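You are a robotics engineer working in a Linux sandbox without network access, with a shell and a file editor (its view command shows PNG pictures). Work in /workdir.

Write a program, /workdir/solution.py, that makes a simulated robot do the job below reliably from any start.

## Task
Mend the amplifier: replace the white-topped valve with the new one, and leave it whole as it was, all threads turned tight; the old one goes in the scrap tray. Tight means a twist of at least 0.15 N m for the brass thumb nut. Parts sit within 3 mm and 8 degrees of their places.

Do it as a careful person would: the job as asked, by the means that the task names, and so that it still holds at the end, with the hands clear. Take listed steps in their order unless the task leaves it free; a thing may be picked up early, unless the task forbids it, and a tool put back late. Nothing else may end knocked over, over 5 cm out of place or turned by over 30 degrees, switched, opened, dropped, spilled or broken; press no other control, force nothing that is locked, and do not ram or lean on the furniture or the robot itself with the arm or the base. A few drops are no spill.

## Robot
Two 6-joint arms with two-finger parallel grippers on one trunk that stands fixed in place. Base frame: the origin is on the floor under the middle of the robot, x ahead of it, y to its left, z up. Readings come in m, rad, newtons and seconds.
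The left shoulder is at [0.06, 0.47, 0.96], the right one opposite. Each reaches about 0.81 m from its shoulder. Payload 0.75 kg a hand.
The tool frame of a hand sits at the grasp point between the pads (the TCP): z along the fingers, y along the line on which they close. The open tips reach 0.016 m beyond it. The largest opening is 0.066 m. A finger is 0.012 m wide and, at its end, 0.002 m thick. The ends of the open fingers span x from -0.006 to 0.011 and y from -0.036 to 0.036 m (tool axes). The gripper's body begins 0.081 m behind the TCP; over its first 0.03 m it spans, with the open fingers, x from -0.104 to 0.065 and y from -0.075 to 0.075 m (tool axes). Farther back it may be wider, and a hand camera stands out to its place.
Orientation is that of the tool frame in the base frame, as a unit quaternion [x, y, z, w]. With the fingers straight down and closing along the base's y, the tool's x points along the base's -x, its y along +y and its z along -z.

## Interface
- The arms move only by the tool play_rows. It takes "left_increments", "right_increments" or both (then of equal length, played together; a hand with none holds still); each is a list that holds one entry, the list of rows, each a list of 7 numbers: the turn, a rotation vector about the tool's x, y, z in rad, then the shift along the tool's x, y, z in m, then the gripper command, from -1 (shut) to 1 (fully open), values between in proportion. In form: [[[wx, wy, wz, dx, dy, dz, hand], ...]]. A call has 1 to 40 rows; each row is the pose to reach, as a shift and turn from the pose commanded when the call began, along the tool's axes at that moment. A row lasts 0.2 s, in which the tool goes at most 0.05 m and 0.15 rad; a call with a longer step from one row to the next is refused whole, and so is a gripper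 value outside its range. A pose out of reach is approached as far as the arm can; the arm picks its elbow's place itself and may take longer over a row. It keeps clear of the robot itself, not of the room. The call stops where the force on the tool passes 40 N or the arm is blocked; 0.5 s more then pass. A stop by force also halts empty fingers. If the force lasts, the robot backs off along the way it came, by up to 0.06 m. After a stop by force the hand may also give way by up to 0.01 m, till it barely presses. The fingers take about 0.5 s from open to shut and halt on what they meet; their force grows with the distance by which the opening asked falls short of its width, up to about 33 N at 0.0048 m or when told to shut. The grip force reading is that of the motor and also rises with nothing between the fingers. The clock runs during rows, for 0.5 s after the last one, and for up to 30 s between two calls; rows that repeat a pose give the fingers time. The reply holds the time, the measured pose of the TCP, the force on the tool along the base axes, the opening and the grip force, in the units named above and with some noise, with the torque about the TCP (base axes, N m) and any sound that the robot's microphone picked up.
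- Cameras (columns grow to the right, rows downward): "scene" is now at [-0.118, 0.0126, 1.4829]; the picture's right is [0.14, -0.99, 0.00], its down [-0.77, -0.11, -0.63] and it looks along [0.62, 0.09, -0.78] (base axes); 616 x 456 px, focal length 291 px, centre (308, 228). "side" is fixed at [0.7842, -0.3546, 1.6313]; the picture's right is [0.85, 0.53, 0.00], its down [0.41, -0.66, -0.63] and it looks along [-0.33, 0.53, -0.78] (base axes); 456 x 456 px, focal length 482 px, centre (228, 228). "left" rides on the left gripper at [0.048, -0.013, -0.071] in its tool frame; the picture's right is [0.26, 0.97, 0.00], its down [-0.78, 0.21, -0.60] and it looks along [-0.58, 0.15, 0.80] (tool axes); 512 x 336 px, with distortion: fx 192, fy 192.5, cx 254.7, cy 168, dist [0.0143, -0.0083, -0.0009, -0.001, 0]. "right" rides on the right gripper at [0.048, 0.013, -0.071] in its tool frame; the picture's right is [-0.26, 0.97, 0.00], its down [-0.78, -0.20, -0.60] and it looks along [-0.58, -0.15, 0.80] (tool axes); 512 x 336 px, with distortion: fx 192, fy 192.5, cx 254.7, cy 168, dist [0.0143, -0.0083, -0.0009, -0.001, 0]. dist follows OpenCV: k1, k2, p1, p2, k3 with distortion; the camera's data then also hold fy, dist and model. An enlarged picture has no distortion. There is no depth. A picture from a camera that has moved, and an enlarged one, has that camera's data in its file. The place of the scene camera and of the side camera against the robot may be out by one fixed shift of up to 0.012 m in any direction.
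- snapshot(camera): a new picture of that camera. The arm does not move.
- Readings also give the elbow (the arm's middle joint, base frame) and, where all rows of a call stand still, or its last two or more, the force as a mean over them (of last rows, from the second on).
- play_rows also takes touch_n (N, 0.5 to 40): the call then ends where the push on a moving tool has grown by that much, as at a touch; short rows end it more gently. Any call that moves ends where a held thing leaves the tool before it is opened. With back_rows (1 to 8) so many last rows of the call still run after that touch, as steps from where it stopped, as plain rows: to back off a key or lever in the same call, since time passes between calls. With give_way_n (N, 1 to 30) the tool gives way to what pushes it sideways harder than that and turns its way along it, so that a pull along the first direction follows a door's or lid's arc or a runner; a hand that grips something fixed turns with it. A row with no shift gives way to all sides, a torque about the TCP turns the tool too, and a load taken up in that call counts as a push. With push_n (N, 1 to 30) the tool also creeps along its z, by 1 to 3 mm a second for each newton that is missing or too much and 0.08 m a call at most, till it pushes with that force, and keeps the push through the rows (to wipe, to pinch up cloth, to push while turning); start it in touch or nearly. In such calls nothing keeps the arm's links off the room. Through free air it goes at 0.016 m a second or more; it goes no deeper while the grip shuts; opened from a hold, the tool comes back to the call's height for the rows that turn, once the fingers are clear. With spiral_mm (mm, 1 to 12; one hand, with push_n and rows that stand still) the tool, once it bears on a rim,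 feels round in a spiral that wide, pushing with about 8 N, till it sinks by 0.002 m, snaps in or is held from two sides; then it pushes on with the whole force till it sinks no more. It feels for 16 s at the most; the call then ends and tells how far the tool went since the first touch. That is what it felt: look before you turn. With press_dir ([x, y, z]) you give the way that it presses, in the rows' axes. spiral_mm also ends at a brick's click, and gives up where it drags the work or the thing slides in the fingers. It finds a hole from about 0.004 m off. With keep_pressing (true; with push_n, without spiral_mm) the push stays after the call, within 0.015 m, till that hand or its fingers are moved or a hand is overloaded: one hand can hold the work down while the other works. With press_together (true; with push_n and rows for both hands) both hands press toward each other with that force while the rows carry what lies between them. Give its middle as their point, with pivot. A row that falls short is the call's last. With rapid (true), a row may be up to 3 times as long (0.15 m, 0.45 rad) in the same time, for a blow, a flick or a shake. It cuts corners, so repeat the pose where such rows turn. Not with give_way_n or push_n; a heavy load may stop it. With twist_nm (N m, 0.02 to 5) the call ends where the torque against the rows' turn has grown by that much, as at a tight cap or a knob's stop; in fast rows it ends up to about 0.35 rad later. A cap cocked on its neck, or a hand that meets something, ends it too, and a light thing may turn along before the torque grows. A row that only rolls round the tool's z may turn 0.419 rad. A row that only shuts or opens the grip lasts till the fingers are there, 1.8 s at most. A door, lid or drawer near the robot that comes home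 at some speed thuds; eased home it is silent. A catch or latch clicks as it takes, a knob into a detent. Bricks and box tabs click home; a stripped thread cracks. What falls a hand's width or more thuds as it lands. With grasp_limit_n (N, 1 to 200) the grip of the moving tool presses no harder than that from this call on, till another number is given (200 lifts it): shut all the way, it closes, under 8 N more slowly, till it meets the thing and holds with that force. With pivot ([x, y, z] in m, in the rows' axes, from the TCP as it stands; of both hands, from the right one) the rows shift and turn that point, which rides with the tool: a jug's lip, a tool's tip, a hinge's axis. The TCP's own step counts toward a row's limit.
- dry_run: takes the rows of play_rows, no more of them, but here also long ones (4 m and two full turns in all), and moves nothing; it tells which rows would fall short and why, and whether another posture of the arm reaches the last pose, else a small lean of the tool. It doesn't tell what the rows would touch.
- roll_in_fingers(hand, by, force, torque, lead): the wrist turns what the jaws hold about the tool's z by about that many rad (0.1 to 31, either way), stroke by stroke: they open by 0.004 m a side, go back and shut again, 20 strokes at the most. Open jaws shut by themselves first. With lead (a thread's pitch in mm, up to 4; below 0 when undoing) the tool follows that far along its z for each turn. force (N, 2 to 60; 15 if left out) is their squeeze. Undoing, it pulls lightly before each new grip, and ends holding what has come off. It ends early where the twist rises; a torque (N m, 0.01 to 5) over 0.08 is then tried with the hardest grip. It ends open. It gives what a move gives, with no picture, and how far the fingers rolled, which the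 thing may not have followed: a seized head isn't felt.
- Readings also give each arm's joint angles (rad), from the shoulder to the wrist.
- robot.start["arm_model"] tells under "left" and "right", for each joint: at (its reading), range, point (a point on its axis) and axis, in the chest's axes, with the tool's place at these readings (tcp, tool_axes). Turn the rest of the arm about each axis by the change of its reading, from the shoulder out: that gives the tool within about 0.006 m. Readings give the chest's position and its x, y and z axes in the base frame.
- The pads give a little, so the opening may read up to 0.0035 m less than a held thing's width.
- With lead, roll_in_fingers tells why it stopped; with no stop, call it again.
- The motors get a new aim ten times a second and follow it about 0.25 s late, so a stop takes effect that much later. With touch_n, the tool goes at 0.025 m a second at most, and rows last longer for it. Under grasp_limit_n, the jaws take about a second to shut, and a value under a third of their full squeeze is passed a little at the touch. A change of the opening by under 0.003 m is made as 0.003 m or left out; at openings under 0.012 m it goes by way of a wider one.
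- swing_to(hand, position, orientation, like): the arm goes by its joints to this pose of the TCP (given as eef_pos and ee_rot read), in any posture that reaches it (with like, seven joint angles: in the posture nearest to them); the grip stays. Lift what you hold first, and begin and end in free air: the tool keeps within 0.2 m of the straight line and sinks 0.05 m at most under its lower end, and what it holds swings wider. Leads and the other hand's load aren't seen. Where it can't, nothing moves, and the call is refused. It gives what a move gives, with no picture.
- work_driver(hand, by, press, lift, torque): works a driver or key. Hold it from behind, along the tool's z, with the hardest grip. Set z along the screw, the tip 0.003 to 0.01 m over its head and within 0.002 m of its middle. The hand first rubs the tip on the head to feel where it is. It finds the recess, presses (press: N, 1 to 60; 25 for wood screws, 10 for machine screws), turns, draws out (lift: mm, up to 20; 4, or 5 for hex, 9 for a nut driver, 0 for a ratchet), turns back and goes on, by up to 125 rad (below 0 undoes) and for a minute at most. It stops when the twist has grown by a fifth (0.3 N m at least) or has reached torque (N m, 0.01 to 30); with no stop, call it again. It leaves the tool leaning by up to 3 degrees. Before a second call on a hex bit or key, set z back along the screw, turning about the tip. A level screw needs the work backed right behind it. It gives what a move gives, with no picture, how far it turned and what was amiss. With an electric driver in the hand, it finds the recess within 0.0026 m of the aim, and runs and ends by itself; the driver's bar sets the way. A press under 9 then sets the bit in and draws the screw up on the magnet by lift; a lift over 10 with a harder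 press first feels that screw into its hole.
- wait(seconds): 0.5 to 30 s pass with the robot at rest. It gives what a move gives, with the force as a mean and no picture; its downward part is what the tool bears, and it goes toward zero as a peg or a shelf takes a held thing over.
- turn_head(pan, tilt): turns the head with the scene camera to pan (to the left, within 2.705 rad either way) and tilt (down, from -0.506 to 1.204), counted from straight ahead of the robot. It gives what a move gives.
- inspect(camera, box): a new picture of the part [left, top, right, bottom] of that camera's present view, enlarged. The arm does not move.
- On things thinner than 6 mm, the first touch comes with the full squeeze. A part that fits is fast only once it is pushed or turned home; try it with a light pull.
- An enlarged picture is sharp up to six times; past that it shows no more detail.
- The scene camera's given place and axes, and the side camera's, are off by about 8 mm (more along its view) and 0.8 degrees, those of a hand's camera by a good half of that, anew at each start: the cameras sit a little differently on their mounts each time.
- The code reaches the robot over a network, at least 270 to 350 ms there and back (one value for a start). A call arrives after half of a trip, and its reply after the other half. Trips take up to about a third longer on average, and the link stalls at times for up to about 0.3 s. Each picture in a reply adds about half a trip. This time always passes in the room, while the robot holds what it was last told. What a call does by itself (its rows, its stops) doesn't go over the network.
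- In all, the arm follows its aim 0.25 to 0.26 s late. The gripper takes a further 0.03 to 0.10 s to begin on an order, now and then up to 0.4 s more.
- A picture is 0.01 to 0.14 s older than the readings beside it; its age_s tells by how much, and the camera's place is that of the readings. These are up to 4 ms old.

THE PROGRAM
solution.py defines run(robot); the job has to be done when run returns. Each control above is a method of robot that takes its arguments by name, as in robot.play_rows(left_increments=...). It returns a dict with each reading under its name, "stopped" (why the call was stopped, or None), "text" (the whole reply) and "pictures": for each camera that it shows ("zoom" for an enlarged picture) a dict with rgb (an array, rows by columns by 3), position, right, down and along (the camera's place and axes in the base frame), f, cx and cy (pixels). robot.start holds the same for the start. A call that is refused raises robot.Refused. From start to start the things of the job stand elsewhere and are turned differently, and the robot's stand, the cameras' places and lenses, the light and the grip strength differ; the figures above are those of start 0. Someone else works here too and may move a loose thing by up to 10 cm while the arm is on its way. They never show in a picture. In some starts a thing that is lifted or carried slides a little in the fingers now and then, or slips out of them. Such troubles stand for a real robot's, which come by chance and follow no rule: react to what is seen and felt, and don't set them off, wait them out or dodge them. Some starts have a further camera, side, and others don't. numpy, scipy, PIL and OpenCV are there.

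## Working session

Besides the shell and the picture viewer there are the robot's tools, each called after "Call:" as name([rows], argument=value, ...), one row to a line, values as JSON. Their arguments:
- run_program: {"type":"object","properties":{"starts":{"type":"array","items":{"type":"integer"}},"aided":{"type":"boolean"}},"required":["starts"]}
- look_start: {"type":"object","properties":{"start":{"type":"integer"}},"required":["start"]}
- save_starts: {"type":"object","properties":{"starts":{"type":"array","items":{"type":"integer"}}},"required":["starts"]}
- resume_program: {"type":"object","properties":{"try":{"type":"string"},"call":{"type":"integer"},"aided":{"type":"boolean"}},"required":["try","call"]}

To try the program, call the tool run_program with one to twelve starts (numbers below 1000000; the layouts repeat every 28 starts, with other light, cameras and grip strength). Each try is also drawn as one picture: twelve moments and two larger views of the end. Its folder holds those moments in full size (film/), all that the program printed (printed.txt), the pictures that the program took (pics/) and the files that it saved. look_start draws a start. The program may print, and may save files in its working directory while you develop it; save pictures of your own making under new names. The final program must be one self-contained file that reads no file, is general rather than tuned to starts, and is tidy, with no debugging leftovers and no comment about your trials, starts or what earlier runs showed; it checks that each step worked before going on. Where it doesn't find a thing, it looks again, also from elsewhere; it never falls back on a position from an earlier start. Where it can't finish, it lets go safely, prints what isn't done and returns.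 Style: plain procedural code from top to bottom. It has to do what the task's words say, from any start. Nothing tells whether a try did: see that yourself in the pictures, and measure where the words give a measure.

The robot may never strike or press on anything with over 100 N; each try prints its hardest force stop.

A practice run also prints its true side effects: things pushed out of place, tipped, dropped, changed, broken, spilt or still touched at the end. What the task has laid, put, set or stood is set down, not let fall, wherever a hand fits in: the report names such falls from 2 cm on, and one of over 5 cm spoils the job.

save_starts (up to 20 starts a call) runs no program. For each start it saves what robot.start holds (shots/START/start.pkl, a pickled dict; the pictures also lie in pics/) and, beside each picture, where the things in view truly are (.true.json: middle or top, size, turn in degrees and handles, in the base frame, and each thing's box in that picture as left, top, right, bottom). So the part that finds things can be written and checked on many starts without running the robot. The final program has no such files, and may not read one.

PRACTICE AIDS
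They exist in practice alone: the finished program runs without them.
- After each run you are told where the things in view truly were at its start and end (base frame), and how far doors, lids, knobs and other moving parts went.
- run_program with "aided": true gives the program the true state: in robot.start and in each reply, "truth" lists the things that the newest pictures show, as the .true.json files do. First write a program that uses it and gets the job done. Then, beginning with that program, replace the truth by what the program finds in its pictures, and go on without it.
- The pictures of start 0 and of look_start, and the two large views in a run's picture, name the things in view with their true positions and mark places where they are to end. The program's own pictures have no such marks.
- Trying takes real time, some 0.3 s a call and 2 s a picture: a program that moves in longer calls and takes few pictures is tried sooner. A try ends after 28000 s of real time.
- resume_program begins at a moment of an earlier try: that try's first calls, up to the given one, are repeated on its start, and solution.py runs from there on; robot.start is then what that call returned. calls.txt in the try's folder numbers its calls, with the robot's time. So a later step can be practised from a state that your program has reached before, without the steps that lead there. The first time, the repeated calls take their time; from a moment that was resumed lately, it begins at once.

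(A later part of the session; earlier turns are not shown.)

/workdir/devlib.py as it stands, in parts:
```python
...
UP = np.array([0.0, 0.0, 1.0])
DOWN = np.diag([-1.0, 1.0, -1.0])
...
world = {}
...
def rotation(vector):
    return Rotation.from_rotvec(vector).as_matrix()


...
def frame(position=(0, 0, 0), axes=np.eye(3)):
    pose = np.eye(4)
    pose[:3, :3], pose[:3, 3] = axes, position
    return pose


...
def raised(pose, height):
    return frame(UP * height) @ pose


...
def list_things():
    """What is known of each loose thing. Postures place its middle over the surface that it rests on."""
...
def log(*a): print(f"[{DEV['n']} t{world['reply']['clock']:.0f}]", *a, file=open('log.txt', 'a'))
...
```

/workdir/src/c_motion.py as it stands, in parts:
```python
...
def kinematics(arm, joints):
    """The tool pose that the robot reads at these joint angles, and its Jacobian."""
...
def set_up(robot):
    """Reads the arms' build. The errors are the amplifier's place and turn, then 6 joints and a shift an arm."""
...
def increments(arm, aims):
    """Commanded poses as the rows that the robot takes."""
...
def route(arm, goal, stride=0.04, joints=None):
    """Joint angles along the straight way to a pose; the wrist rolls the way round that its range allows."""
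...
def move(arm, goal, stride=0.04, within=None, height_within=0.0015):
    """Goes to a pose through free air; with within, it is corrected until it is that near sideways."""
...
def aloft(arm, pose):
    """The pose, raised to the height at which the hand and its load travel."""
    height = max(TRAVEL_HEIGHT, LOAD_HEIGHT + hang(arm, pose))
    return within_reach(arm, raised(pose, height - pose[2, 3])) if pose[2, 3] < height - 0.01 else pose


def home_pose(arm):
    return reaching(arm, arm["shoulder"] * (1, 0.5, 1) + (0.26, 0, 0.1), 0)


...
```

```bash
cd /workdir; sed -n '/^def fit(/,$p' src/b_vision.py; cat src/f_valves.py
```

```text
def fit(camera, pose, model, spread, about=(0, 0, 0)):
    """Moves a model onto a picture's edges, held to its first pose by spread (for shifts, for turns).

    Returns the pose and the share of the outline that lies on an edge.
    """
    first, prior = pose, np.diag(np.repeat(spread, 3) ** -2.0)
    for reach in (10, 7, 5, 3, 2, 2):
        points, normals, cues, weights = outline(camera, pose, model)
        if len(points) < 24:
            return first, 0.0
        local, pixels = apply(inv(pose), points), project(camera, points)
        offset, clarity = find_edges(camera, pixels, normals, cues, reach)
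        targets = pixels + offset[:, None] * normals
        for tolerance in np.maximum(0.5, reach * 0.5 * 0.7 ** np.arange(5)):
            points, centre = apply(pose, local), apply(pose, about)
            error = ((targets - project(camera, points)) * normals).sum(axis=1)
            jacobian = edge_slopes(camera, points, normals, centre)
            trusted = jacobian.T * clarity * weights / (1 + (error / tolerance) ** 2) ** 2
            pull = prior @ difference(first @ frame(about), pose @ frame(about))
            step = np.linalg.solve(prior + trusted @ jacobian, pull + trusted @ error)
            pose = frame(step[:3]) @ turned_about(pose, step[3:], centre)
    return pose, np.average(clarity * (np.abs(error) < 1), weights=np.minimum(weights, 1))


def slide(camera, pose, model, reach):
    """Shifts a model across the picture, by about reach at most, to where it fits best; returns pose and score."""
    points, normals, cues, weights = outline(camera, pose, model, 6.0)
    if len(points) < 16:
        return pose, 0.0
    scale = camera["f"] / np.median(apply(inv(camera["pose"]), points)[:, 2])
    step = max(2.0, reach * scale / 20)
    image = cv2.GaussianBlur(camera["image"], (0, 0), 0.75 * step)
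    shifts = step * np.mgrid[-20:21, -20:21].reshape(2, -1).T
    pixels = project(camera, points)
    inside, outside = (sample(image, (pixels + way * step * normals)[:, None] + shifts) for way in (-1, 1))
    edges = np.tanh(contrast(inside - outside, cues) / np.where(cues.any(axis=1), 30, 60)[:, None])
    scores = weights @ edges / weights.sum()
    return frame(camera["pose"][:3, :2] @ shifts[scores.argmax()] / scale) @ pose, scores.max()


def overhead(camera, centre, size, pixel):
    """The picture, redrawn as if the camera looked straight down, for a level square around centre."""
    count, eye = int(size / pixel), camera["pose"][:3, 3]
    plane = centre + (np.mgrid[:count, :count].T - count // 2) * pixel @ DOWN[:2]
    pixels = project(camera, plane)
    valid = (pixels > 1).all(axis=2) & (pixels < np.array(camera["image"].shape[1::-1]) - 2).all(axis=2)
    valid[valid] = ~hidden(camera, plane[valid], camera["screens"])
    return {"image": sample(camera["image"], pixels), "pose": frame(eye, DOWN), "f": (eye - centre)[2] / pixel,
            "centre": count // 2 + DOWN[:2] @ (eye - centre) / pixel, "screens": [], "valid": valid, "plane": plane}


def edge_field(top, cue):
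    """Edge directions as complex numbers. With no cue their angles are doubled, so that both senses agree."""
    down, across = np.gradient(cv2.GaussianBlur(top["image"], (0, 0), 1.2), axis=(0, 1))
    slope = (across + 1j * down) * cv2.erode(top["valid"].astype(np.uint8), np.ones((7, 7), np.uint8))[..., None]
    if cue.any():
        return slope @ cue / (np.abs(slope @ cue) + 3)
    return (slope ** 2).sum(axis=2) / ((np.abs(slope) ** 2).sum(axis=2) + 12)


def candidates(camera, model, postures, centre, size, count=4, pixel=0.0012):
    """The likeliest poses of a thing that lies, in one of the postures, within a square around centre."""
    top = overhead(camera, np.asarray(centre, float), size, pixel)
    fields = {tuple(p["cue"]): np.fft.fft2(edge_field(top, p["cue"])) for p in model if p["weight"]}
    shape, scores = top["valid"].shape, []
    for posture in postures:
        points, normals, cues, weights = outline(top, frame(centre) @ posture, model, 1.5)
        columns, rows = (np.round(project(top, points)).astype(int) - shape[0] // 2).T
        inward, spectrum = -normals @ (1, 1j), 0
        for cue, field in fields.items():
            kernel = np.zeros(shape, complex)
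            np.add.at(kernel, (rows, columns), (cues == cue).all(axis=1) * weights * inward ** (1 if any(cue) else 2))
            spectrum = spectrum + field * np.fft.fft2(kernel).conj()
        scores.append(np.fft.ifft2(spectrum).real / weights.sum())
    best, which, found = np.max(scores, axis=0), np.argmax(scores, axis=0), []
    for _ in range(count):
        spot = np.unravel_index(best.argmax(), shape)
        if best[spot] > 0.15:
            found.append(frame(top["plane"][spot]) @ postures[which[spot]])
            log('candidate', np.round(best[spot], 2), top["plane"][spot])  #DEV
            DEV['scores'] = DEV.get('scores', []) + [round(float(best[spot]), 2)]  #DEV
        best[norm(top["plane"] - top["plane"][spot], axis=2) < 0.02] = 0
    return found


def settle(camera, thing, guess, spread):
    """Fits a thing near guess. While that is not convincing, other distances, slants and turns are tried."""
    model = thing["model"]
    best = fit(camera, guess, model, spread, thing["middle"])
    for round_, reach in enumerate((0.01, 0.025, 0.01, 0.01)):
        if best[1] > 0.85 or (round_ > 1 and best[1] < 0.45):
            break
        start = best[0] if round_ > 1 else guess
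        middle = apply(start, thing["middle"])
        sight_line = middle - camera["pose"][:3, 3]
        hinge = unit(np.cross(start[:3, 2], sight_line))
        guesses = [frame(sight_line * stretch) @ turned_about(start, hinge * slant + unit(sight_line) * turn, middle)
                   for stretch in np.array([-0.12, 0, 0.12]) / max(round_, 1) for slant in thing["slants"]
                   for turn in np.array(thing["turns"] if round_ else [0]) / max(round_, 1)]
        guesses = sorted((slide(camera, pose, model, reach) for pose in guesses), key=lambda g: -g[1])
        fits = [fit(camera, pose, model, spread, thing["middle"]) for pose, _ in guesses[:6]]
        best = max([best] + fits, key=lambda f: f[1])
    show([camera], best[0], model, best[1])  #DEV
    return best


# ---------------------------------------------------------------- the valves

def seat(side, height=0.0):
    """The pose of a valve that stands that high over its seat, with its y along the fingers' closing line."""
    return on_amplifier(0, side * SOCKET_Y, VALVE_SEAT + height) @ spin(-np.pi / 2)


def top_grip():
    """The left hand reaching down over a valve's top, in the valve's frame."""
    axes = rotation((0, -TOP_GRIP_LEAN, 0)) @ DOWN
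    return frame((0, 0, 0.053) - axes @ (0.0035, 0, FINGER_TIP), axes)


def cross_grip(station=0.036, slant=0.0):
    """The right hand across a valve, in the valve's frame; a positive slant turns the top away from the wrist."""
    axes = rotation((0, np.pi / 2 - slant, 0))
    return frame((0, 0, station) - axes @ (0.0035, 0, 0.0055), axes)


def valve_grips(arm, valve, misses):
    pose = squared(valve["pose"], np.cross(valve["pose"][:3, 2], -UP))
    upright = pose[2, 2] > 0.7
    stations = np.roll([0.036, 0.02, 0.05, 0.066], -misses)
    options = []
    for rank, station in enumerate(stations):
        for slant in np.radians(np.arange(-45, 46, 7.5)):
            for about in np.radians(np.arange(-180, 180, 20) if upright else np.arange(-40, 41, 5)):
                for askew in (0, -0.14, 0.14):
                    grip = pose @ spin(about) @ cross_grip(station, slant) @ spin(askew)
                    cost = 0.4 * rank + abs(slant) + (slant < -0.2) + 3 * abs(askew) + 3 * abs(grip[2, 1])
                    if grip[2, 2] < -0.6 and (askew == 0 or grip[:3, 0] @ outward(arm, grip[:3, 3]) > 0.7):
                        options.append((cost, grip))
    return options


def suits_handover(held):
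    """Whether a valve in the right hand offers its top to the left one."""
    station = (np.array([0.0035, 0, 0.0055]) - held[:3, 3]) @ held[:3, 2]
    return -0.22 < held[2, 2] < 0.65 and held[0, 2] < 0 and station < 0.045


def lying(point, yaw, slant=0.0, about=0.0):
    """A valve lying with its middle at a point and its top toward yaw."""
    tipped = frame(axes=rotation((0, np.pi / 2 + slant, 0)))
    return frame(point) @ spin(yaw) @ tipped @ spin(about) @ frame((0, 0, -VALVE_LENGTH / 2))


def lay_aside(arm):
    """Lays the held valve down to the right of the chassis, clear of the tray."""
    options = []
    for y in (-0.17, -0.2, -0.23, -0.33, -0.36, -0.39):
        point = on_amplifier(-0.01, y, VALVE_RADIUS + BOARD_TOP * (y > -0.28))[:3, 3]
        for yaw in ALL_ROUND[np.abs(np.sin(ALL_ROUND)) < 0.6]:
            for rise in (0, 0.1, 0.2):
                pose = lying(point + 0.04 * rise * UP, yaw, -rise)
                line = apply(inv(world["tray"]["pose"]) @ pose, np.outer((0, 0.5, 1), UP * VALVE_LENGTH))
                if (np.abs(line[:, :2]) > (0.095, 0.07)).any(axis=1).all():
                    options.append((abs(np.sin(yaw)) + 8 * rise - 2 * y, pose @ inv(arm["held"])))
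    set_down(arm, choose(arm, options, 0.046), 0.014)


def hand_over(giver, taker):
    """Passes a valve between the hands, which meet in a V over the right end of the board."""
    valve, leaning = giver["thing"], rotation((0, -0.3, 0)) @ rotation((-np.pi / 4, 0, 0))
    place = on_amplifier(0.03, -0.19, 0.19) @ frame(axes=leaning) @ frame((0, 0, -0.05))
    places = {"left": place, "right": place @ spin(np.pi / 2)}
    grip = top_grip() if taker is world["left"] else cross_grip()
    stand_by(taker)
    travel(giver, places[giver["name"]] @ inv(giver["held"]))
    measure_hold(giver)
    valve["pose"] = true_pose(giver) @ giver["held"]
    if norm(valve["pose"][:3, 2] - place[:3, 2]) > 0.25:
        raise Trouble(f"the {valve['name']} has turned in the fingers")
    open_hand(taker, 0.05)
    for distance in (0.065, 0.045, 0.015):
        valve["pose"] = squared(valve["pose"], places[taker["name"]][:3, 1])
        move(taker, backed(valve["pose"] @ grip, distance), 0.025, 0.003, 0.003)
        if sight(taker, valve) is None:
            raise Trouble(f"the {taker['name']} hand does not see the valve that it is to take")
    move(taker, squared(valve["pose"], places[taker["name"]][:3, 1]) @ grip, 0.01, 0.001)
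    if not take_hold(taker, valve, FIRM_GRIP):
        raise Trouble(f"the {taker['name']} hand missed the valve")
    open_hand(giver, 0.048)
    move(giver, backed(true_pose(giver), 0.06), 0.015)
    stand_by(giver)
    measure_hold(taker)


def white_topped_side(arm):
    """Which of the two valves has the white top."""
    approach(arm, seat(0, 0.04) @ top_grip(), (0, 0, BAR_TOP - 0.03))
    camera = photograph(arm, seat(0, VALVE_LENGTH)[:3, 3], 400)
    keep(camera, 'tops')  #DEV
    shades = {side: whiteness(camera, seat(side)) for side in (-1, 1)}
    log('tops', shades)  #DEV
    side = max(shades, key=shades.get)
    if shades[side] < 1.3 * shades[-side]:
        raise Trouble("neither valve has a clearly white top")
    return side


def grip_in_socket(arm, valve, side, height=0.0):
    """Takes hold of a valve that stands in a socket."""
    open_hand(arm, 0.046)
    approach(arm, seat(side, 0.025) @ top_grip(), (0, side * SOCKET_Y, SOCKET_TOP))
    move(arm, seat(side, 0.02) @ top_grip(), 0.01, 0.002)
    sighted_place(arm, (0, side * SOCKET_Y, SOCKET_TOP))
    move(arm, seat(side, height) @ top_grip(), 0.01, 0.001)
    valve.update(pose=seat(side, height), lost=False)
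    if not take_hold(arm, valve, FULL_GRIP):
        raise Trouble(f"the {valve['name']} was not gripped")


def pull_old_valve(arm, side):
    """Pulls harder and harder until the valve is heard or felt to leave its socket."""
    valve, world["heard"] = world["old valve"], ""
    grip_in_socket(arm, valve, side)
    arm["thing"] = None
    for pull in (0.022, 0.032, 0.045, 0.06):
        risen = nudge(arm, pull * UP)
        log('pull', pull, np.round(risen, 4), reading(arm, 'force'), world['heard'])  #DEV
        if "pop" in world["heard"] or risen > 0.012:
            break
    if "pop" not in world["heard"] and (sight(arm, valve) or 0) < 0.008:
        raise Trouble("the old valve does not leave its socket")
    world["valves"].discard(side)
    arm["thing"] = valve
    nudge(arm, max(0.025 - risen, 0.004) * UP)
    measure_hold(arm)


def lay_in_tray(arm):
    tray = world["tray"]
    for _ in range(6):
        if tray["lost"]:
            find(arm, tray)
        floor = tray["pose"] @ frame((0, 0, VALVE_RADIUS - TRAY_DEPTH))
        options = [(2 * abs(slant) + abs(about), floor @ lying((0, 0, 0), yaw, slant, about) @ inv(arm["held"]))
                   for yaw in (0, np.pi) for slant in (0, -0.08, 0.08, -0.16, 0.16)
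                   for about in np.arange(-0.3, 0.31, 0.05)]
        options = [(cost + 0.1 * pose[:3, 0] @ outward(arm, pose[:3, 3]), pose) for cost, pose in options]
        goal = choose(arm, options, 0.04)
        travel(arm, within_reach(arm, raised(goal, 0.08) @ frame((0.03, 0, 0))))
        goal = inv(tray["pose"]) @ goal @ arm["held"]
        shift = sight(arm, tray)
        if shift is not None and shift < 0.015:
            measure_hold(arm)
            set_down(arm, tray["pose"] @ goal @ inv(arm["held"]), 0.01)
            return
    raise Trouble("the tray does not stay in sight")


def lies_in_tray(arm, valve):
    """Looks at a loose valve and at the tray, and tells whether the one lies in the other."""
    open_hand(arm, 0.066)
    for thing in (valve, world["tray"]):
        if thing["lost"] or sight(arm, thing) is None:
            find(arm, thing)
    place = apply(inv(world["tray"]["pose"]), middle_of(valve))
    log('in tray', np.round(place * 1e3))  #DEV
    return abs(place[0]) < 0.03 and abs(place[1]) < 0.03 and place[2] < 0.003


def scrap_old_valve():
    left, right, valve = world["left"], world["right"], world["old valve"]
    if world["tray"]["pose"] is None:
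        find(right, world["tray"])
    if len(world["valves"]) == 2:
        stand_by(right)
        world["side"] = white_topped_side(left)
        pull_old_valve(left, world["side"])
        checkpoint('pulled')  #DEV
    if left["thing"]:
        hand_over(left, right)
        checkpoint('oldright')  #DEV
    if right["thing"] or not lies_in_tray(right, valve):
        pick_up(right, valve, valve_grips, FIRM_GRIP)
        lay_in_tray(right)
        move(right, within_reach(right, raised(true_pose(right), 0.05) @ frame((0.02, 0, 0))))
        if not lies_in_tray(right, valve):
            raise Trouble("the old valve does not lie in the tray")


def valve_offset(arm, side):
    """Where the held valve's end is against its seat, from new looks at both."""
    sighted_place(arm, (0, side * SOCKET_Y, SOCKET_TOP))
    measure_hold(arm)
    log('valve at', np.round(difference(true_pose(arm) @ arm['held'], seat(side)) * [1e3, 1e3, 1e3, 57, 57, 57], 1), tr('valve')[1:])  #DEV
    return difference(true_pose(arm) @ arm["held"], seat(side))[:3]


def enter_socket(arm, side):
    """Lowers the spigot onto the socket's hole; where it stops on the rim it is lifted and tried a little aside."""
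    above = SOCKET_TOP - VALVE_SEAT + 0.01
    approach(arm, seat(side, above - 0.005) @ inv(arm["held"]), (0, side * SOCKET_Y, SOCKET_TOP))
    for x, y in SEEKING:
        move(arm, seat(side, above) @ inv(arm["held"]), 0.005, 0.001)
        valve_offset(arm, side)
        advance(arm, frame((x, y, -0.006)) @ seat(side) @ inv(arm["held"]))
        height = valve_offset(arm, side)[2]
        if height < 0.009:
            return
        nudge(arm, (above - height) * UP)
    raise Trouble("the new valve does not go into its socket")


def press_home(arm, side):
    """Presses the valve down until it snaps in; if nothing is heard, a light pull has to leave it there."""
    shut_hand(arm, FULL_GRIP)
    for force in (12, 26, 34, 42, 50, 58):
        press(arm, force)
        if "snap" in world["heard"]:
            break
    else:
        shut_hand(arm, LIGHT_GRIP / 2)
        nudge(arm, 0.01 * UP)
    if valve_offset(arm, side)[2] > 0.0035:
        raise Trouble("the new valve is not fast in its socket")


def fetch_new_valve(left, right, side):
    """Gets the new valve into the left hand: from the bench by way of the right hand, or out of the socket."""
    valve = world["new valve"]
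    if valve["pose"] is not None and not right["thing"] and norm(valve["pose"][:3, 3] - seat(side)[:3, 3]) < 0.01:
        grip_in_socket(left, valve, side, 0.002)
        return
    stand_by(left)
    for _ in range(3):
        pick_up(right, valve, valve_grips, FIRM_GRIP)
        checkpoint('newright')  #DEV
        if suits_handover(right["held"]):
            hand_over(right, left)
            checkpoint('newleft')  #DEV
            return
        lay_aside(right)
    raise Trouble("the new valve sits badly in the right hand")


def fit_new_valve():
    left, side, world["heard"] = world["left"], world["side"], ""
    if not left["thing"]:
        fetch_new_valve(left, world["right"], side)
    if norm(difference(true_pose(left) @ left["held"], seat(side))[:3]) > 0.008:
        enter_socket(left, side)
    press_home(left, side)
    world["valves"].add(side)
    let_go(left, back=0.045)
```

```bash
cd /workdir; sed -n 1,140p src/a_base.py
```

```text
"""Replaces the white-topped valve of the amplifier.

The left hand works on the amplifier; the right hand serves the scrap tray and fetches the new valve.
Things are located by fitting outlines of simple shape models to the hand cameras' pictures. Every look
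at the amplifier also refines an estimate of the arms' joint errors, so all poses below are true ones.
Poses are 4x4 matrices, lengths are in metres.
"""
import cv2
import numpy as np
from scipy.spatial import ConvexHull
from scipy.spatial.transform import Rotation

inv, norm = np.linalg.inv, np.linalg.norm
UP = np.array([0.0, 0.0, 1.0])
DOWN = np.diag([-1.0, 1.0, -1.0])
JOINTS = [0, 1, 3, 4, 5, 6]
HOME_JOINTS = (0.8, 0.0, 1.8, 0.0, 1.3, 0.0)
STIFFNESS = np.array([100, 220, 220, 30, 40, 10])
USUAL_SAG = np.array([0, -0.006, -0.002, -0.003, 0, 0])
ROLL_LIMIT = 2.85
WRIST_NEAREST, WRIST_REACH = 0.18, 0.57
TRAVEL_HEIGHT, LOAD_HEIGHT = 1.0, 0.96
FINGER_TIP = 0.016
ROLLING_LEAN = np.radians(5.5)
SHORT_STROKE = np.radians(48)
TOP_GRIP_LEAN = np.radians(10)
CONVINCING = 0.66
EDGE_ERROR = 2.0
WHITE = 0.55
ATTEMPTS = 5
ALL_ROUND = np.radians(np.arange(-180, 180, 15))
LOOKOUTS = ((0.42, 0.12), (0.5, 0.16), (0.34, 0.05), (0.45, 0.28), (0.42, -0.04))
SEEKING = [0.00045 * np.sqrt(k) * np.array([np.cos(2.4 * k), np.sin(2.4 * k)]) for k in range(14)]

# Heights over the bench top, and places along the bar, in the amplifier's frame (x back, y along the bar).
BENCH_HEIGHT = 0.78
BOARD_TOP = 0.012
CHASSIS_TOP = 0.062
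VALVE_SEAT = 0.055
SOCKET_TOP = 0.0663
BAR_TOP = 0.152
STUD_Y, STUD_LENGTH = 0.085, 0.015
SOCKET_Y = 0.032
TRANSFORMERS = ((-0.1, -0.04), (0.04, 0.11))
PARKING_X, PARKING_Y, NUT_SPACING = 0.04, 0.197, 0.11

BAR_THICKNESS = 0.008
BAR_WIDTH = 0.038
DEEP_BAR_GRIP, SHALLOW_BAR_GRIP = 0.018, 0.0073
NUT_HEIGHT = 0.014
VALVE_LENGTH = 0.094
VALVE_RADIUS = 0.015
TRAY_DEPTH = 0.026
THREAD = 0.006
PITCH = 0.001
TIGHTENING_TORQUE = 0.2
LIGHT_GRIP, FIRM_GRIP, FULL_GRIP = 8, 20, 200

# Colour changes from the outside to the inside of an outline.
RED, YELLOW, BLUE, GREEN = (1, -1, 0), (1, 1, -2), (0, -1, 1), (-1, 1, 0)
ANY, DULL, BRIGHT, DARK = (0, 0, 0), (0, -1, 0), (1, 1, 1), (-1, -1, -1)

world = {}


class Trouble(Exception):
    """A step that could not be done."""


# ---------------------------------------------------------------- geometry

def rotation(vector):
    return Rotation.from_rotvec(vector).as_matrix()


def rotation_vector(matrix):
    return Rotation.from_matrix(matrix).as_rotvec()


def frame(position=(0, 0, 0), axes=np.eye(3)):
    pose = np.eye(4)
    pose[:3, :3], pose[:3, 3] = axes, position
    return pose


def spin(angle):
    return frame(axes=rotation(UP * angle))


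def apply(pose, points):
    return np.asarray(points, float) @ pose[:3, :3].T + pose[:3, 3]


def raised(pose, height):
    return frame(UP * height) @ pose


def turned_about(pose, vector, centre):
    axes = rotation(vector)
    return frame(centre - axes @ centre, axes) @ pose


def difference(goal, pose):
    """The shift and the turn that take pose to goal."""
    return np.r_[goal[:3, 3] - pose[:3, 3], rotation_vector(goal[:3, :3] @ pose[:3, :3].T)]


def between(start, goal, share):
    step = difference(goal, start) * share
    return frame(start[:3, 3] + step[:3], rotation(step[3:]) @ start[:3, :3])


def unit(vector):
    return np.asarray(vector, float) / max(norm(vector), 1e-12)


def tilt_between(a, b):
    """The smallest turn that takes direction a to direction b."""
    return unit(np.cross(a, b)) * np.arctan2(norm(np.cross(a, b)), np.dot(a, b))


def backed(pose, distance):
    """A tool pose, drawn back along its fingers."""
    return pose @ frame((0, 0, -distance))


def squared(pose, across):
    """The pose of a round thing, spun about its own z until its y is as near as can be to across."""
    return pose @ spin(heading(across @ pose[:3, :3]) - np.pi / 2)


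def heading(direction):
    return np.arctan2(direction[1], direction[0])


def wrap(angle):
    return (angle + np.pi) % (2 * np.pi) - np.pi


def on_amplifier(x=0.0, y=0.0, z=0.0):
```

```bash
cd /workdir; sed -n '140,$p' src/a_base.py | grep -n "LEVELS\|TRAY\|KEEP_OUT" -A3; cat src/e_nuts.py
```

```text
87:TRAY = [part(slab((-0.065, 0.065), (-0.0375, 0.0375), [0], 0.008), solid=False),
88-        part(slab((-0.0624, 0.0624), (-0.0349, 0.0349), [0], 0.006), solid=False, weight=0.5),
89-        part(slab((-0.065, 0.065), (-0.0375, 0.0375), (-0.03, 0), 0.008), YELLOW, solid=False)]
90-DECK = [part(slab((-0.035, 0.115), (-0.1252, 0.1252), [CHASSIS_TOP]), solid=False),
--
104:LEVELS = [(BOARD_TOP, (-1, -1), (1, 1)),
105-          (CHASSIS_TOP, (-0.04, -0.13), (0.12, 0.13)),
106-          (BAR_TOP, (-0.04, -0.11), (0.11, 0.11))]
107-
--
109:KEEP_OUT = [((-1, -1, -1), (1, 1, -0.003)),                     # the bench
110-            ((-0.08, -0.28, -1), (0.14, 0.26, BOARD_TOP - 0.003)),
111-            ((0.063, -0.237, -1), (0.107, -0.193, 0.026)),      # the board's valve stand
112-            ((-0.05, -0.1, -1), (0.0, 0.1, 0.045)),             # the knobs


# ---------------------------------------------------------------- the thumb nuts

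def stud_point(side, height=0.0):
    """The middle of a nut's top when it stands that high over the bar."""
    return on_amplifier(0, side * STUD_Y, BAR_TOP + NUT_HEIGHT + height)[:3, 3]


def nut_grip(top, lean, yaw, offset=0.0035):
    """The tool holding a nut; offset is how far the nut lies off the wrist's axis, toward the fingers' middle."""
    axes = rotation(UP * yaw) @ rotation((0, -lean, 0)) @ DOWN
    return frame(top - 0.0055 * UP - axes @ (offset, 0, 0.0115), axes)


def nut_posture(arm, top):
    """Lean and yaw for turning a nut: upright enough to roll the wrist, or else leaning for short strokes."""
    yaw = heading(outward(arm, top))
    for lean in np.radians(np.arange(43)):
        stroke_end, allowance = (0, 0.005) if lean < ROLLING_LEAN else (SHORT_STROKE, -0.002)
        wrist = apply(nut_grip(top, lean, yaw + stroke_end), (0, 0, -0.2))
        if norm(wrist - arm["shoulder"]) <= WRIST_REACH + allowance:
            return lean, yaw
    raise Trouble("a nut is out of reach")


def swing(arm, centre, angle, free=False):
    """Turns the whole hand about the upright through centre; a positive angle undoes a nut."""
    path, start, count = [read_joints(arm)], true_pose(arm), int(abs(angle) / 0.12) + 1
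    for share in np.arange(1, count + 1) / count:
        path.append(true_joints_for(arm, turned_about(start, UP * angle * share, centre), path[-1]))
    return follow(arm, path, free)


def start_stroke(arm, top, way, rolling):
    """Brings the open fingers round a nut, wound back for a stroke: way 1 undoes it, way -1 does it up."""
    lean, yaw = nut_posture(arm, top)
    open_hand(arm, 0.038)
    if rolling:
        roll_to(arm, -way * ROLL_LIMIT)
        grip = nut_grip(top, lean, yaw, 0.0) @ spin(way * ROLL_LIMIT)
    else:
        grip = nut_grip(top, lean, yaw - way * SHORT_STROKE)
        if abs(read_joints(arm)[5]) > 1.5:
            roll_to(arm, -way * SHORT_STROKE)
        swing(arm, top, wrap(heading(grip[:3, 1]) - heading(true_pose(arm)[:3, 1])), True)
    move(arm, grip, 0.01, 0.0012, 0.002)


def go_to_nut(arm, nut):
    """Brings the open hand over a nut that is on its stud."""
    side, height = nut["side"], min(nut["height"], THREAD)
    open_hand(arm, 0.05)
    approach(arm, nut_grip(stud_point(side), *nut_posture(arm, stud_point(side))), (0, 0.06 * side, BAR_TOP))
    nut["pose"] = frame(stud_point(side, height))
    if sight(arm, nut) is None:
        world["nuts"].discard(side)
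        raise Trouble("a nut is no longer on its stud")


def grip_on_stud(arm, force):
    if shut_hand(arm, force) < 0.018:
        raise Trouble("the fingers missed a nut")


def stroke(arm, nut, way, force):
    """Turns the nut on a stud by one stroke; returns how far that carries it along the thread."""
    top = stud_point(nut["side"], min(nut["height"], THREAD))
    rolling = nut_posture(arm, top)[0] < ROLLING_LEAN
    start_stroke(arm, top, way, rolling)
    grip_on_stud(arm, force)
    if rolling:
        roll_to(arm, way * ROLL_LIMIT)
    else:
        swing(arm, top, 2 * way * SHORT_STROKE)
    return PITCH * (ROLL_LIMIT if rolling else SHORT_STROKE) / np.pi


def comes_along(arm, nut):
    """Lifts the nut that is gripped on its stud, and takes a firm hold of it if it follows.

    The lightly shut fingers slide off a nut that the thread still holds.
    """
    side, start = nut["side"], true_pose(arm)
    top = stud_point(side, min(nut["height"], THREAD))
    world["nuts"].add(side)
    arm["thing"], risen = None, 0.0
    for extra in (0, 0, 0.005, 0.01, 0.015):
        if risen < 0.017:
            risen += nudge(arm, (0.022 + extra - risen) * UP)
    play(arm, [arm["aim"]] * 4)
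    log('comes along?', np.round(risen * 1e3), reading(arm, 'width'))  #DEV
    if risen < 0.017 or reading(arm, "width") < 0.018:
        return False
    world["nuts"].discard(side)
    arm["thing"], arm["held"] = nut, inv(start) @ frame(top)
    shut_hand(arm, FIRM_GRIP)
    measure_hold(arm)
    return True


def sits_on_stud(arm, nut):
    """Finds a nut that was lost, and tells whether it has stayed on its stud."""
    if nut["lost"]:
        find(arm, nut)
    if arm["thing"] is nut or nut["pose"][2, 3] < on_amplifier(z=BAR_TOP)[2, 3]:
        return False
    sighted_place(arm, (0, 0.06 * nut["side"], BAR_TOP))
    if sight(arm, nut) is None or nut["pose"][2, 2] < 0.9:
        return False
    if norm((middle_of(nut) - stud_point(nut["side"]))[:2]) > 0.005:
        return False
    nut["height"] = THREAD
    return True


def suits_stud(lean, needed):
    return -0.15 < lean - needed < 0.33


def nut_grips(arm, nut, misses):
    """An upright nut is gripped with the lean that its stud needs, any other from as near its top side as can be."""
    axis, top = nut["pose"][:3, 2], apply(nut["pose"], (0, 0, -NUT_HEIGHT / 2)) + NUT_HEIGHT / 2 * UP
    if axis[2] > 0.9:
        needed = nut_posture(arm, stud_point(nut["side"]))[0]
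        return [(abs(yaw) + abs(lean - needed) + 4 * (not suits_stud(lean, needed)), nut_grip(top, lean, yaw))
                for yaw in ALL_ROUND for lean in needed + np.radians(np.arange(-63, 43, 7)) if abs(lean) < 0.75]
    yaws = ALL_ROUND if axis[2] < -0.9 else heading(axis) + np.array([0, np.pi])
    grips = [nut_grip(top, lean, yaw) for yaw in yaws for lean in np.radians(np.arange(-40, 46, 5))]
    return [(4 * grip[:3, 2] @ axis + 0.2 * grip[0, 0], grip) for grip in grips]


def lean_on_nut(arm):
    """How far the hand would lean if it held its nut upright."""
    return np.arctan2(-arm["held"][0, 2], -arm["held"][2, 2])


def park_nut(arm):
    """Sets the held nut on the board: upright if the hand can lean that far, else on its rim, else upside down.

    On its rim, it is the easier to right the more its top faces the robot.
    """
    lean, options = lean_on_nut(arm), []
    if -0.2 < lean < 0.8:
        spots = [PARKING_X + NUT_SPACING / 2 * arm["thing"]["side"]]
    else:
        spots = [-0.04, -0.015, 0.01, 0.035]
    tilts = [(quarter * np.pi / 2 + off, 4 * abs(quarter) + 4 * abs(off)) for quarter in range(-2, 3)
             for off in 0.08 * (np.arange(-2, 3) if quarter else np.arange(-6, 7))]
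    for x in spots:
        top = on_amplifier(x, PARKING_Y, BOARD_TOP + NUT_HEIGHT)[:3, 3]
        for yaw in ALL_ROUND:
            upright = holding(arm, top, yaw)
            for tilt, cost in tilts:
                cost += 5 * x + 0.2 * abs(yaw) + abs(np.sin(yaw)) + np.sin(tilt) * np.cos(yaw)
                if abs(wrap(lean - tilt)) < 0.85:
                    options.append((cost, turned_about(upright, upright[:3, 1] * tilt, top - 0.004 * UP)))
    set_down(arm, choose(arm, options, 0.035), 0.012)


def pick_up_nut(arm, nut):
    """Picks up a nut, and regrips it until it is right side up in a hand that leans as its stud needs."""
    needed = nut_posture(arm, stud_point(nut["side"]))[0]
    for _ in range(6):
        pick_up(arm, nut, nut_grips, FIRM_GRIP)
        log('lean on nut', np.round(np.degrees([lean_on_nut(arm), needed])))  #DEV
        if suits_stud(lean_on_nut(arm), needed):
            return
        park_nut(arm)
    raise Trouble("a nut does not come right side up")


def unscrew(arm, nut):
    """Undoes a nut stroke by stroke; near the thread's end it is let go only when it will not lift off."""
    go_to_nut(arm, nut)
    while nut["height"] < 2 * THREAD:
        nut["height"] += stroke(arm, nut, 1, LIGHT_GRIP if nut["height"] else FULL_GRIP)
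        if nut["height"] > THREAD - 0.0007 and comes_along(arm, nut):
            return
    raise Trouble("a nut does not come off")


def take_off_nut(side):
    arm, nut = world["left"], world["nut"][side]
    if side in world["nuts"] or sits_on_stud(arm, nut):
        unscrew(arm, nut)
    pick_up_nut(arm, nut)
    park_nut(arm)
    if sight(arm, nut) is None or nut["pose"][2, 2] < 0.9:
        raise Trouble("a nut does not stand where it was set down")


def twist(arm):
    """The torque with which a nut resists being done up, as the wrist's motor feels it."""
    axis = true_pose(arm)[:3, 2]
    return np.dot(reading(arm, "torque"), axis) / axis[2]


def start_thread(arm, nut):
    """Sets the held nut on its stud and turns it until the thread holds it."""
    side = nut["side"]
    yaw = nut_posture(arm, stud_point(side))[1] + SHORT_STROKE
    for _ in range(5):
        approach(arm, holding(arm, stud_point(side, THREAD), yaw), (0, 0.07 * side, BAR_TOP))
        measure_hold(arm)
        move(arm, holding(arm, stud_point(side, THREAD + 0.009), yaw), 0.005, 0.0008)
        advance(arm, holding(arm, stud_point(side, THREAD - 0.008), yaw))
        log('on stud', np.round(((true_pose(arm) @ arm['held'])[:3, 3] - stud_point(side)) * 1e3, 1))  #DEV
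        swing(arm, stud_point(side), -2 * SHORT_STROKE)
        shut_hand(arm, LIGHT_GRIP)
        nut["height"] = THREAD - 0.0003
        if not comes_along(arm, nut):
            return
    raise Trouble("a nut does not catch its thread")


def stands_firm(arm, nut):
    """Gives a nut one stroke with the hardest grip, and tells whether it is tight.

    A tight nut stays behind while the hand turns on: the twist rises and its rim forces the fingers apart.
    """
    top = stud_point(nut["side"])
    start_stroke(arm, top, -1, False)
    grip_on_stud(arm, FULL_GRIP)
    narrowest = reading(arm, "width")
    trace(arm, nut, True)  #DEV
    for _ in range(14):
        swing(arm, top, -SHORT_STROKE / 7.5)
        trace(arm, nut)  #DEV
        narrowest = min(narrowest, reading(arm, "width"))
        if narrowest < 0.0205:
            log('slid', *DEV.pop('trace'))  #DEV
            go_to_nut(arm, nut)
            break
        if reading(arm, "width") > narrowest + 0.00095 and twist(arm) > TIGHTENING_TORQUE:
            log('firm', *DEV.pop('trace'))  #DEV
            return True
    log('free', *DEV.pop('trace', []))  #DEV
    return False


def tighten(arm, nut):
    """Turns a nut until it stands firm, and looks whether it then lies on the bar."""
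    for _ in range(15):
        if stands_firm(arm, nut):
            break
    else:
        raise Trouble("a nut does not come tight")
    print(f"The {'left' if nut['side'] > 0 else 'right'} nut stands firm against {twist(arm):.2f} N m.")
    nut["height"] = 0.0
    go_to_nut(arm, nut)
    if nut["pose"][2, 3] > stud_point(nut["side"], 0.002)[2]:
        raise Trouble("a nut stands clear of the bar")


def put_on_nut(side):
    """Takes a nut from wherever it is to being tight on its stud."""
    arm, nut = world["left"], world["nut"][side]
    if side in world["nuts"]:
        go_to_nut(arm, nut)
    elif sits_on_stud(arm, nut):
        go_to_nut(arm, nut)
        nut["height"] -= stroke(arm, nut, -1, LIGHT_GRIP)
        comes_along(arm, nut)
    if side not in world["nuts"]:
        pick_up_nut(arm, nut)
        start_thread(arm, nut)
        checkpoint(f'started{side}')  #DEV
    step = 0.0
    while nut["height"] > step + 0.0001:
        step = stroke(arm, nut, -1, LIGHT_GRIP)
        nut["height"] -= step
    checkpoint(f'rundown{side}')  #DEV
    tighten(arm, nut)


# ---------------------------------------------------------------- the retainer bar

def bar_grip(depth=DEEP_BAR_GRIP, lean=0.0, station=0.0):
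    """The tool across the bar, in the bar's frame: the camera toward its y, the tips that deep below its top."""
    axes = rotation(UP * -np.pi / 2) @ rotation((0, -lean, 0)) @ DOWN
    return frame((0, station, -depth) - axes @ (0.0035, 0, FINGER_TIP), axes)


def rolled(pose, angle):
    """The bar's pose, turned about its long middle line."""
    return pose @ turned_about(np.eye(4), (0, angle, 0), -BAR_THICKNESS / 2 * UP)


def bar_grips(arm, bar, misses):
    """The bar is gripped by its edges, as deep as there is room, unless it stands on one of them."""
    on_edge = abs(bar["pose"][2, 0]) > 0.7
    bar["width"] = BAR_THICKNESS - 0.001 if on_edge else BAR_WIDTH - 0.0025
    quarters = (-1, 1) if on_edge else (0, 2)
    depths = [(0.0, 0)] if on_edge else [(DEEP_BAR_GRIP, 0), (0.0125, 0.7), (SHALLOW_BAR_GRIP, 1.5)]
    options = []
    for quarter in quarters:
        for askew in (0, -0.25, 0.25, -0.5, 0.5):
            for flip in (0, np.pi):
                pose = rolled(bar["pose"], quarter * np.pi / 2 + askew) @ spin(flip)
                for station in (0, -0.012, 0.012, -0.06, 0.06, -0.075, 0.075):
                    for lean in (0, 0.2, -0.2, 0.4, -0.4, 0.65, -0.65):
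                        for depth, cost in depths:
                            grip = pose @ bar_grip(depth, lean, station)
                            cost += 4 * abs(lean) + flip / 2 + 5 * abs(askew) + 50 * abs(station) + 3 * grip[2, 2]
                            if grip[2, 2] < -0.65:
                                options.append((cost, grip))
    return options


def holds_bar_squarely(arm):
    held = arm["held"]
    return held[2, 2] < -0.9 and abs(held[1, 2]) < 0.15 and abs(held[0, 3]) < 0.022


def lay_bar_down(arm):
    """Lays the bar on the front of the board, as flat as the hand's hold on it allows."""
    options = []
    for flip in (0, np.pi):
        for about in np.radians(np.arange(-180, 180, 10)):
            for pitch in (0, -0.1, 0.1, -0.2, 0.2):
                rest = rolled(on_amplifier(-0.062, 0.165) @ spin(flip) @ frame(axes=rotation((pitch, 0, 0))), about)
                pose = rest @ inv(arm["held"])
                pose[2, 3] = on_amplifier(z=BOARD_TOP)[2, 3] + hang(arm, pose)
                if pose[2, 2] < -0.65 and abs(rest[2, 0]) < 0.9:
                    options.append((3 * abs(rest[2, 0]) + 8 * abs(pitch) + 0.1 * flip, pose))
    set_down(arm, choose(arm, options, arm["thing"]["width"] + 0.018))
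    world["bar"]["lost"] = True


def park_bar(arm):
    """Lays the bar across the two parked nuts, which leaves room for a deep grip."""
    near, far = (middle_of(world["nut"][side]) for side in (-1, 1))
    if not holds_bar_squarely(arm) or abs(norm(far - near) - NUT_SPACING) > 0.012:
        lay_bar_down(arm)
        return
    rest = frame((near + far) / 2) @ spin(heading(far - near) + np.pi / 2)
    rest[2, 3] = on_amplifier(z=BOARD_TOP + NUT_HEIGHT + BAR_THICKNESS)[2, 3]
    set_down(arm, min((rest @ spin(flip) @ inv(arm["held"]) for flip in (0, np.pi)), key=lambda pose: pose[0, 0]))


def pick_up_bar(arm):
    """Picks up the bar, and lays it down for a new grip until it is held squarely."""
    for _ in range(4):
        pick_up(arm, world["bar"], bar_grips, FULL_GRIP)
        if holds_bar_squarely(arm):
            return
        lay_bar_down(arm)
    raise Trouble("the bar sits badly in the hand")


def lift_bar(arm):
    """Lifts the gripped bar along its studs, centred and levelled anew for each step; returns whether it came clear."""
    for _ in range(9):
        measure_hold(arm)
        pose = inv(on_amplifier(z=BAR_TOP)) @ true_pose(arm) @ arm["held"]
        lowest = pose[2, 3] - STUD_Y * abs(pose[2, 1])
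        log('bar ends', np.round(difference(pose, np.eye(4)) * [1e3, 1e3, 1e3, 57, 57, 57], 1), np.round(lowest * 1e3, 1))  #DEV
        if lowest > STUD_LENGTH + 0.003:
            return True
        if not holds_bar_squarely(arm) or abs(arm["held"][0, 2]) > 0.17:
            break
        advance(arm, on_amplifier(z=BAR_TOP + max(lowest, 0) + 0.008) @ inv(arm["held"]), UP)
    return False


def take_off_bar():
    arm, bar = world["left"], world["bar"]
    if world["bar on"]:
        open_hand(arm, 0.056)
        move(arm, approach(arm, on_amplifier(z=BAR_TOP) @ bar_grip(), (0, 0, BAR_TOP)), 0.01, 0.001, 0.001)
        bar.update(pose=on_amplifier(z=BAR_TOP), lost=False)
        if not take_hold(arm, bar, FULL_GRIP):
            raise Trouble("the bar was not gripped")
        if not lift_bar(arm):
            advance(arm, on_amplifier(z=BAR_TOP - 0.008) @ inv(arm["held"]))
            let_go(arm)
            raise Trouble("the bar caught on a stud and was set back")
        world["bar on"] = False
        checkpoint('barheld')  #DEV
    pick_up(arm, bar, bar_grips, FULL_GRIP)
    park_bar(arm)


def put_on_bar():
    """Lowers the bar onto its studs; where it stops on them it is lifted and tried a little aside."""
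    arm = world["left"]
    pick_up_bar(arm)
    approach(arm, on_amplifier(z=BAR_TOP + 0.003) @ inv(arm["held"]), (0, 0, BAR_TOP))
    for x, y in SEEKING:
        measure_hold(arm)
        move(arm, on_amplifier(x, y, BAR_TOP + 0.026) @ inv(arm["held"]), 0.01, 0.0008)
        advance(arm, on_amplifier(x, y, BAR_TOP - 0.008) @ inv(arm["held"]))
        measure_hold(arm)
        off = difference(true_pose(arm) @ arm["held"], on_amplifier(z=BAR_TOP))
        log('bar', np.round(off * [1e3, 1e3, 1e3, 57, 57, 57], 1))  #DEV
        if abs(off[2]) < 0.0035 and norm(off[3:5]) < 0.05:
            let_go(arm)
            world["bar on"] = True
            return
        nudge(arm, (0.03 - off[2]) * UP)
        if not holds_bar_squarely(arm):
            break
        sighted_place(arm, (0, 0, BAR_TOP))
    raise Trouble("the bar does not go onto its studs")
```

```bash
cd /workdir; cat e22.py; ls runs/058*; cat runs/058*/printed.txt | cut -c1-900 | head -30
```

```text
def rows_to(arm, poses):
    rows, last = [], np.zeros(3)
    for aim in poses:
        step = inv(arm["aim"]) @ aim
        turn = rotation_vector(step[:3, :3])
        last = min((turn + unit(turn) * 2 * np.pi * k for k in (-1, 0, 1)), key=lambda v: norm(v - last))
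        rows.append([float(value) for value in (*last, *step[:3, 3], arm["grip"])])
    return rows
def run(robot):
    import time
    set_up(robot); list_things()
    world['amplifier'] = frame((0.33, 0.09, 0.78))
    arm = world['left']
    move(arm, home_pose(arm))
    res = []
    for x in (0.29, 0.33, 0.37):
        for lean in (0.0, 0.4, 0.6, 0.75, 0.85):
            for yaw in (0.0, np.pi):
                # fingers lean away from the robot in both cases
                axes = rotation((0, -lean, 0)) @ rotation(UP * yaw) @ DOWN
                pose = frame((x, 0.287, 0.805), axes)
                try:
                    path = route(arm, aloft(arm, pose), 0.1); path = np.vstack([path, route(arm, pose, 0.05, path[-1])[1:]])
                except Trouble as t:
                    log(x, lean, round(yaw), 'own', t); continue
                aims = [kinematics(arm, q)[0] for q in path[1:]]
                t0 = time.time()
                r = robot.dry_run(left_increments=[rows_to(arm, aims)])
                log(x, lean, round(yaw), len(aims), '%.1fs' % (time.time() - t0), r.get('clock'), repr(r['text'][:420]), r.get('stopped'))
    log(list(r.keys()))
calls.txt
film
film.png
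log.txt
pics
printed.txt
solution.py
```

```bash
cd /workdir; cat runs/058*/log.txt | cut -c1-520 | head -40
```

```text
[2 t2] 0.29 0.0 0 5 0.3s None 'every row is in reach' None
[3 t2] 0.29 0.0 3 5 0.3s None 'every row is in reach' None
[4 t2] 0.29 0.4 0 8 0.3s None 'every row is in reach' None
[5 t2] 0.29 0.4 3 8 0.3s None 'every row is in reach' None
[6 t2] 0.29 0.6 0 9 0.3s None 'every row is in reach' None
[7 t2] 0.29 0.6 3 9 0.3s None "left hand would fall short: row 9 (row 9: the arm would meet the robot's body; short by 0.009 m and 0.035 rad; no clear posture reaches the last pose from here; it does with the tool turned by [-0.157, 0.175, -0.105] rad about the base axes)" None
[8 t2] 0.29 0.75 0 11 0.3s None 'every row is in reach' None
[9 t2] 0.29 0.75 3 11 0.3s None "left hand would fall short: row 11 (row 11: the arm would meet the robot's body; short by 0.03 m and 0.052 rad; no clear posture reaches the last pose from here; it does with the tool turned by [0.0, 0.262, 0.0] rad about the base axes)" None
[10 t2] 0.29 0.85 0 12 0.3s None 'every row is in reach' None
[11 t2] 0.29 0.85 3 12 0.3s None "left hand would fall short: row 12 (row 12: the arm would meet the robot's body; short by 0.043 m and 0.035 rad; no clear posture reaches the last pose from here; it does with the tool turned by [0.0, 0.524, -0.017] rad about the base axes)" None
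[12 t2] 0.33 0.0 0 5 0.3s None 'every row is in reach' None
[13 t2] 0.33 0.0 3 5 0.4s None 'every row is in reach' None
[14 t2] 0.33 0.4 0 8 0.3s None 'every row is in reach' None
[15 t2] 0.33 0.4 3 8 0.3s None 'every row is in reach' None
[16 t2] 0.33 0.6 0 9 0.3s None 'every row is in reach' None
[17 t2] 0.33 0.6 3 9 0.3s None 'every row is in reach' None
[18 t2] 0.33 0.75 0 11 0.3s None 'every row is in reach' None
[19 t2] 0.33 0.75 3 11 0.3s None "left hand would fall short: row 11 (row 11: the arm would meet the robot's body; short by 0.024 m and 0.035 rad; no clear posture reaches the last pose from here; it does with the tool turned by [-0.14, 0.175, -0.122] rad about the base axes)" None
[20 t2] 0.33 0.85 0 12 0.3s None 'every row is in reach' None
[21 t2] 0.33 0.85 3 12 0.3s None "left hand would fall short: row 12 (row 12: the arm would meet the robot's body; short by 0.039 m and 0.017 rad; no clear posture reaches the last pose from here; it does with the tool turned by [0.0, 0.262, 0.0] rad about the base axes)" None
[22 t2] 0.37 0.0 0 5 0.3s None 'every row is in reach' None
[23 t2] 0.37 0.0 3 5 0.3s None 'every row is in reach' None
[24 t2] 0.37 0.4 0 8 0.3s None 'every row is in reach' None
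[25 t2] 0.37 0.4 3 8 0.3s None 'every row is in reach' None
[26 t2] 0.37 0.6 0 9 0.3s None 'every row is in reach' None
[27 t2] 0.37 0.6 3 9 0.5s None 'every row is in reach' None
[28 t2] 0.37 0.75 0 11 0.5s None 'every row is in reach' None
[29 t2] 0.37 0.75 3 11 0.4s None 'every row is in reach' None
[30 t2] 0.37 0.85 0 12 0.3s None 'every row is in reach' None
[31 t2] 0.37 0.85 3 12 0.3s None 'every row is in reach' None
[31 t2] ['stopped', 'text', 'every row is in reach', 'truth', 'pictures']
```

```bash
cd /workdir; cat > e23.py <<'EOF'

def run(robot):
    set_up(robot); list_things()
    world['amplifier'] = frame((0.33, 0.09, 0.78))
    arm = world['left']
    move(arm, home_pose(arm))
    axes = rotation((0, -0.85, 0)) @ rotation(UP * np.pi) @ DOWN
    pose = frame((0.29, 0.287, 0.805), axes)
    path = route(arm, aloft(arm, pose), 0.1); down = route(arm, pose, 0.02, path[-1])[1:]
    for name, p in (('multi', np.vstack([path, down])), ('mid', np.vstack([path, down, down[::-1]])), ('mid2', np.vstack([path, down, down[-1:], down[-1:], down[:1]]))):
        aims = [kinematics(arm, q)[0] for q in p[1:]]
        try:
            r = robot.dry_run(**increments(arm, aims))
            log(name, len(aims), repr(r['text']), {k: v for k, v in r.items() if k not in ('text', 'truth', 'pictures')})
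        except robot.Refused as e:
            log(name, 'refused', e)
    # one long row only
    for p in (pose, raised(pose, 0.1)):
        r = robot.dry_run(**increments(arm, [kinematics(arm, path[-1])[0], p]))
        log('long', repr(r['text']))
        r = robot.dry_run(**increments(arm, [p]))
        log('single', repr(r['text']))
EOF
python3 build.py e23.py
```

```text
(no output)
```

Call:
run_program(starts=[115])

```text
start 115: the program ran to its end; ended at 4 s after 8 calls; force stops 0; side effects: none; picture: runs/059_start115/film.png
truly, at the start (base frame, m): retainer bar middle [0.33, 0.09, 0.928], turned -90.0 degrees; valve middle [0.33, 0.122, 0.882], turned -90.0 degrees; valve middle [0.503, -0.137, 0.795], turned 13.0 degrees; brass thumb nut middle [0.33, 0.175, 0.939], turned -90.0 degrees; brass thumb nut middle [0.33, 0.005, 0.939], turned -90.0 degrees; white-topped valve middle [0.33, 0.058, 0.882], turned -90.0 degrees; scrap top [0.341, -0.164, 0.796], turned 88.0 degrees; amplifier chassis middle [0.364, 0.09, 0.865], turned -90.0 degrees; scrap tray middle [0.341, -0.164, 0.807], turned 88.0 degrees; service work board middle [0.36, 0.08, 0.793], turned -90.0 degrees; lithium cell middle [0.55, -0.28, 0.819], turned -10.0 degrees; cavity cover middle [0.653, 0.14, 0.932], turned -90.0 degrees; yellow guitar plug middle [0.559, -0.175, 0.787], turned 64.0 degrees; job sheet middle [0.35, -0.415, 0.781], its own corners [[0.265, -0.382, 0.78], [0.291, -0.484, 0.781], [0.434, -0.448, 0.78], [0.409, -0.346, 0.78]], 100% lying open
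truly, at the end (base frame, m): retainer bar middle [0.33, 0.09, 0.928], turned -90.0 degrees; valve middle [0.33, 0.122, 0.882], turned -90.0 degrees; valve middle [0.503, -0.137, 0.795], turned 13.0 degrees; brass thumb nut middle [0.33, 0.175, 0.939], turned -90.0 degrees; brass thumb nut middle [0.33, 0.005, 0.939], turned -90.0 degrees; white-topped valve middle [0.33, 0.058, 0.882], turned -90.0 degrees; scrap top [0.341, -0.164, 0.796], turned 88.0 degrees; amplifier chassis middle [0.364, 0.09, 0.865], turned -90.0 degrees; scrap tray middle [0.341, -0.164, 0.807], turned 88.0 degrees; service work board middle [0.36, 0.08, 0.793], turned -90.0 degrees; cavity cover middle [0.653, 0.14, 0.932], turned -90.0 degrees; truss rod wrench middle [0.551, 0.429, 0.8], turned -8.0 degrees; dusting cloth middle [0.599, 0.442, 0.842], its own corners [[0.557, 0.438, 0.81], [0.604, 0.392, 0.838], [0.66, 0.46, 0.845], [0.602, 0.422, 0.843]], 66% lying open; polishing rag middle [0.631, 0.42, 0.843], its own corners [[0.559, 0.419, 0.843], [0.636, 0.388, 0.817], [0.691, 0.427, 0.822], [0.631, 0.425, 0.845]], 80% lying open; lithium cell middle [0.55, -0.28, 0.819], turned -10.0 degrees; yellow guitar plug middle [0.559, -0.175, 0.787], turned 64.0 degrees
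```

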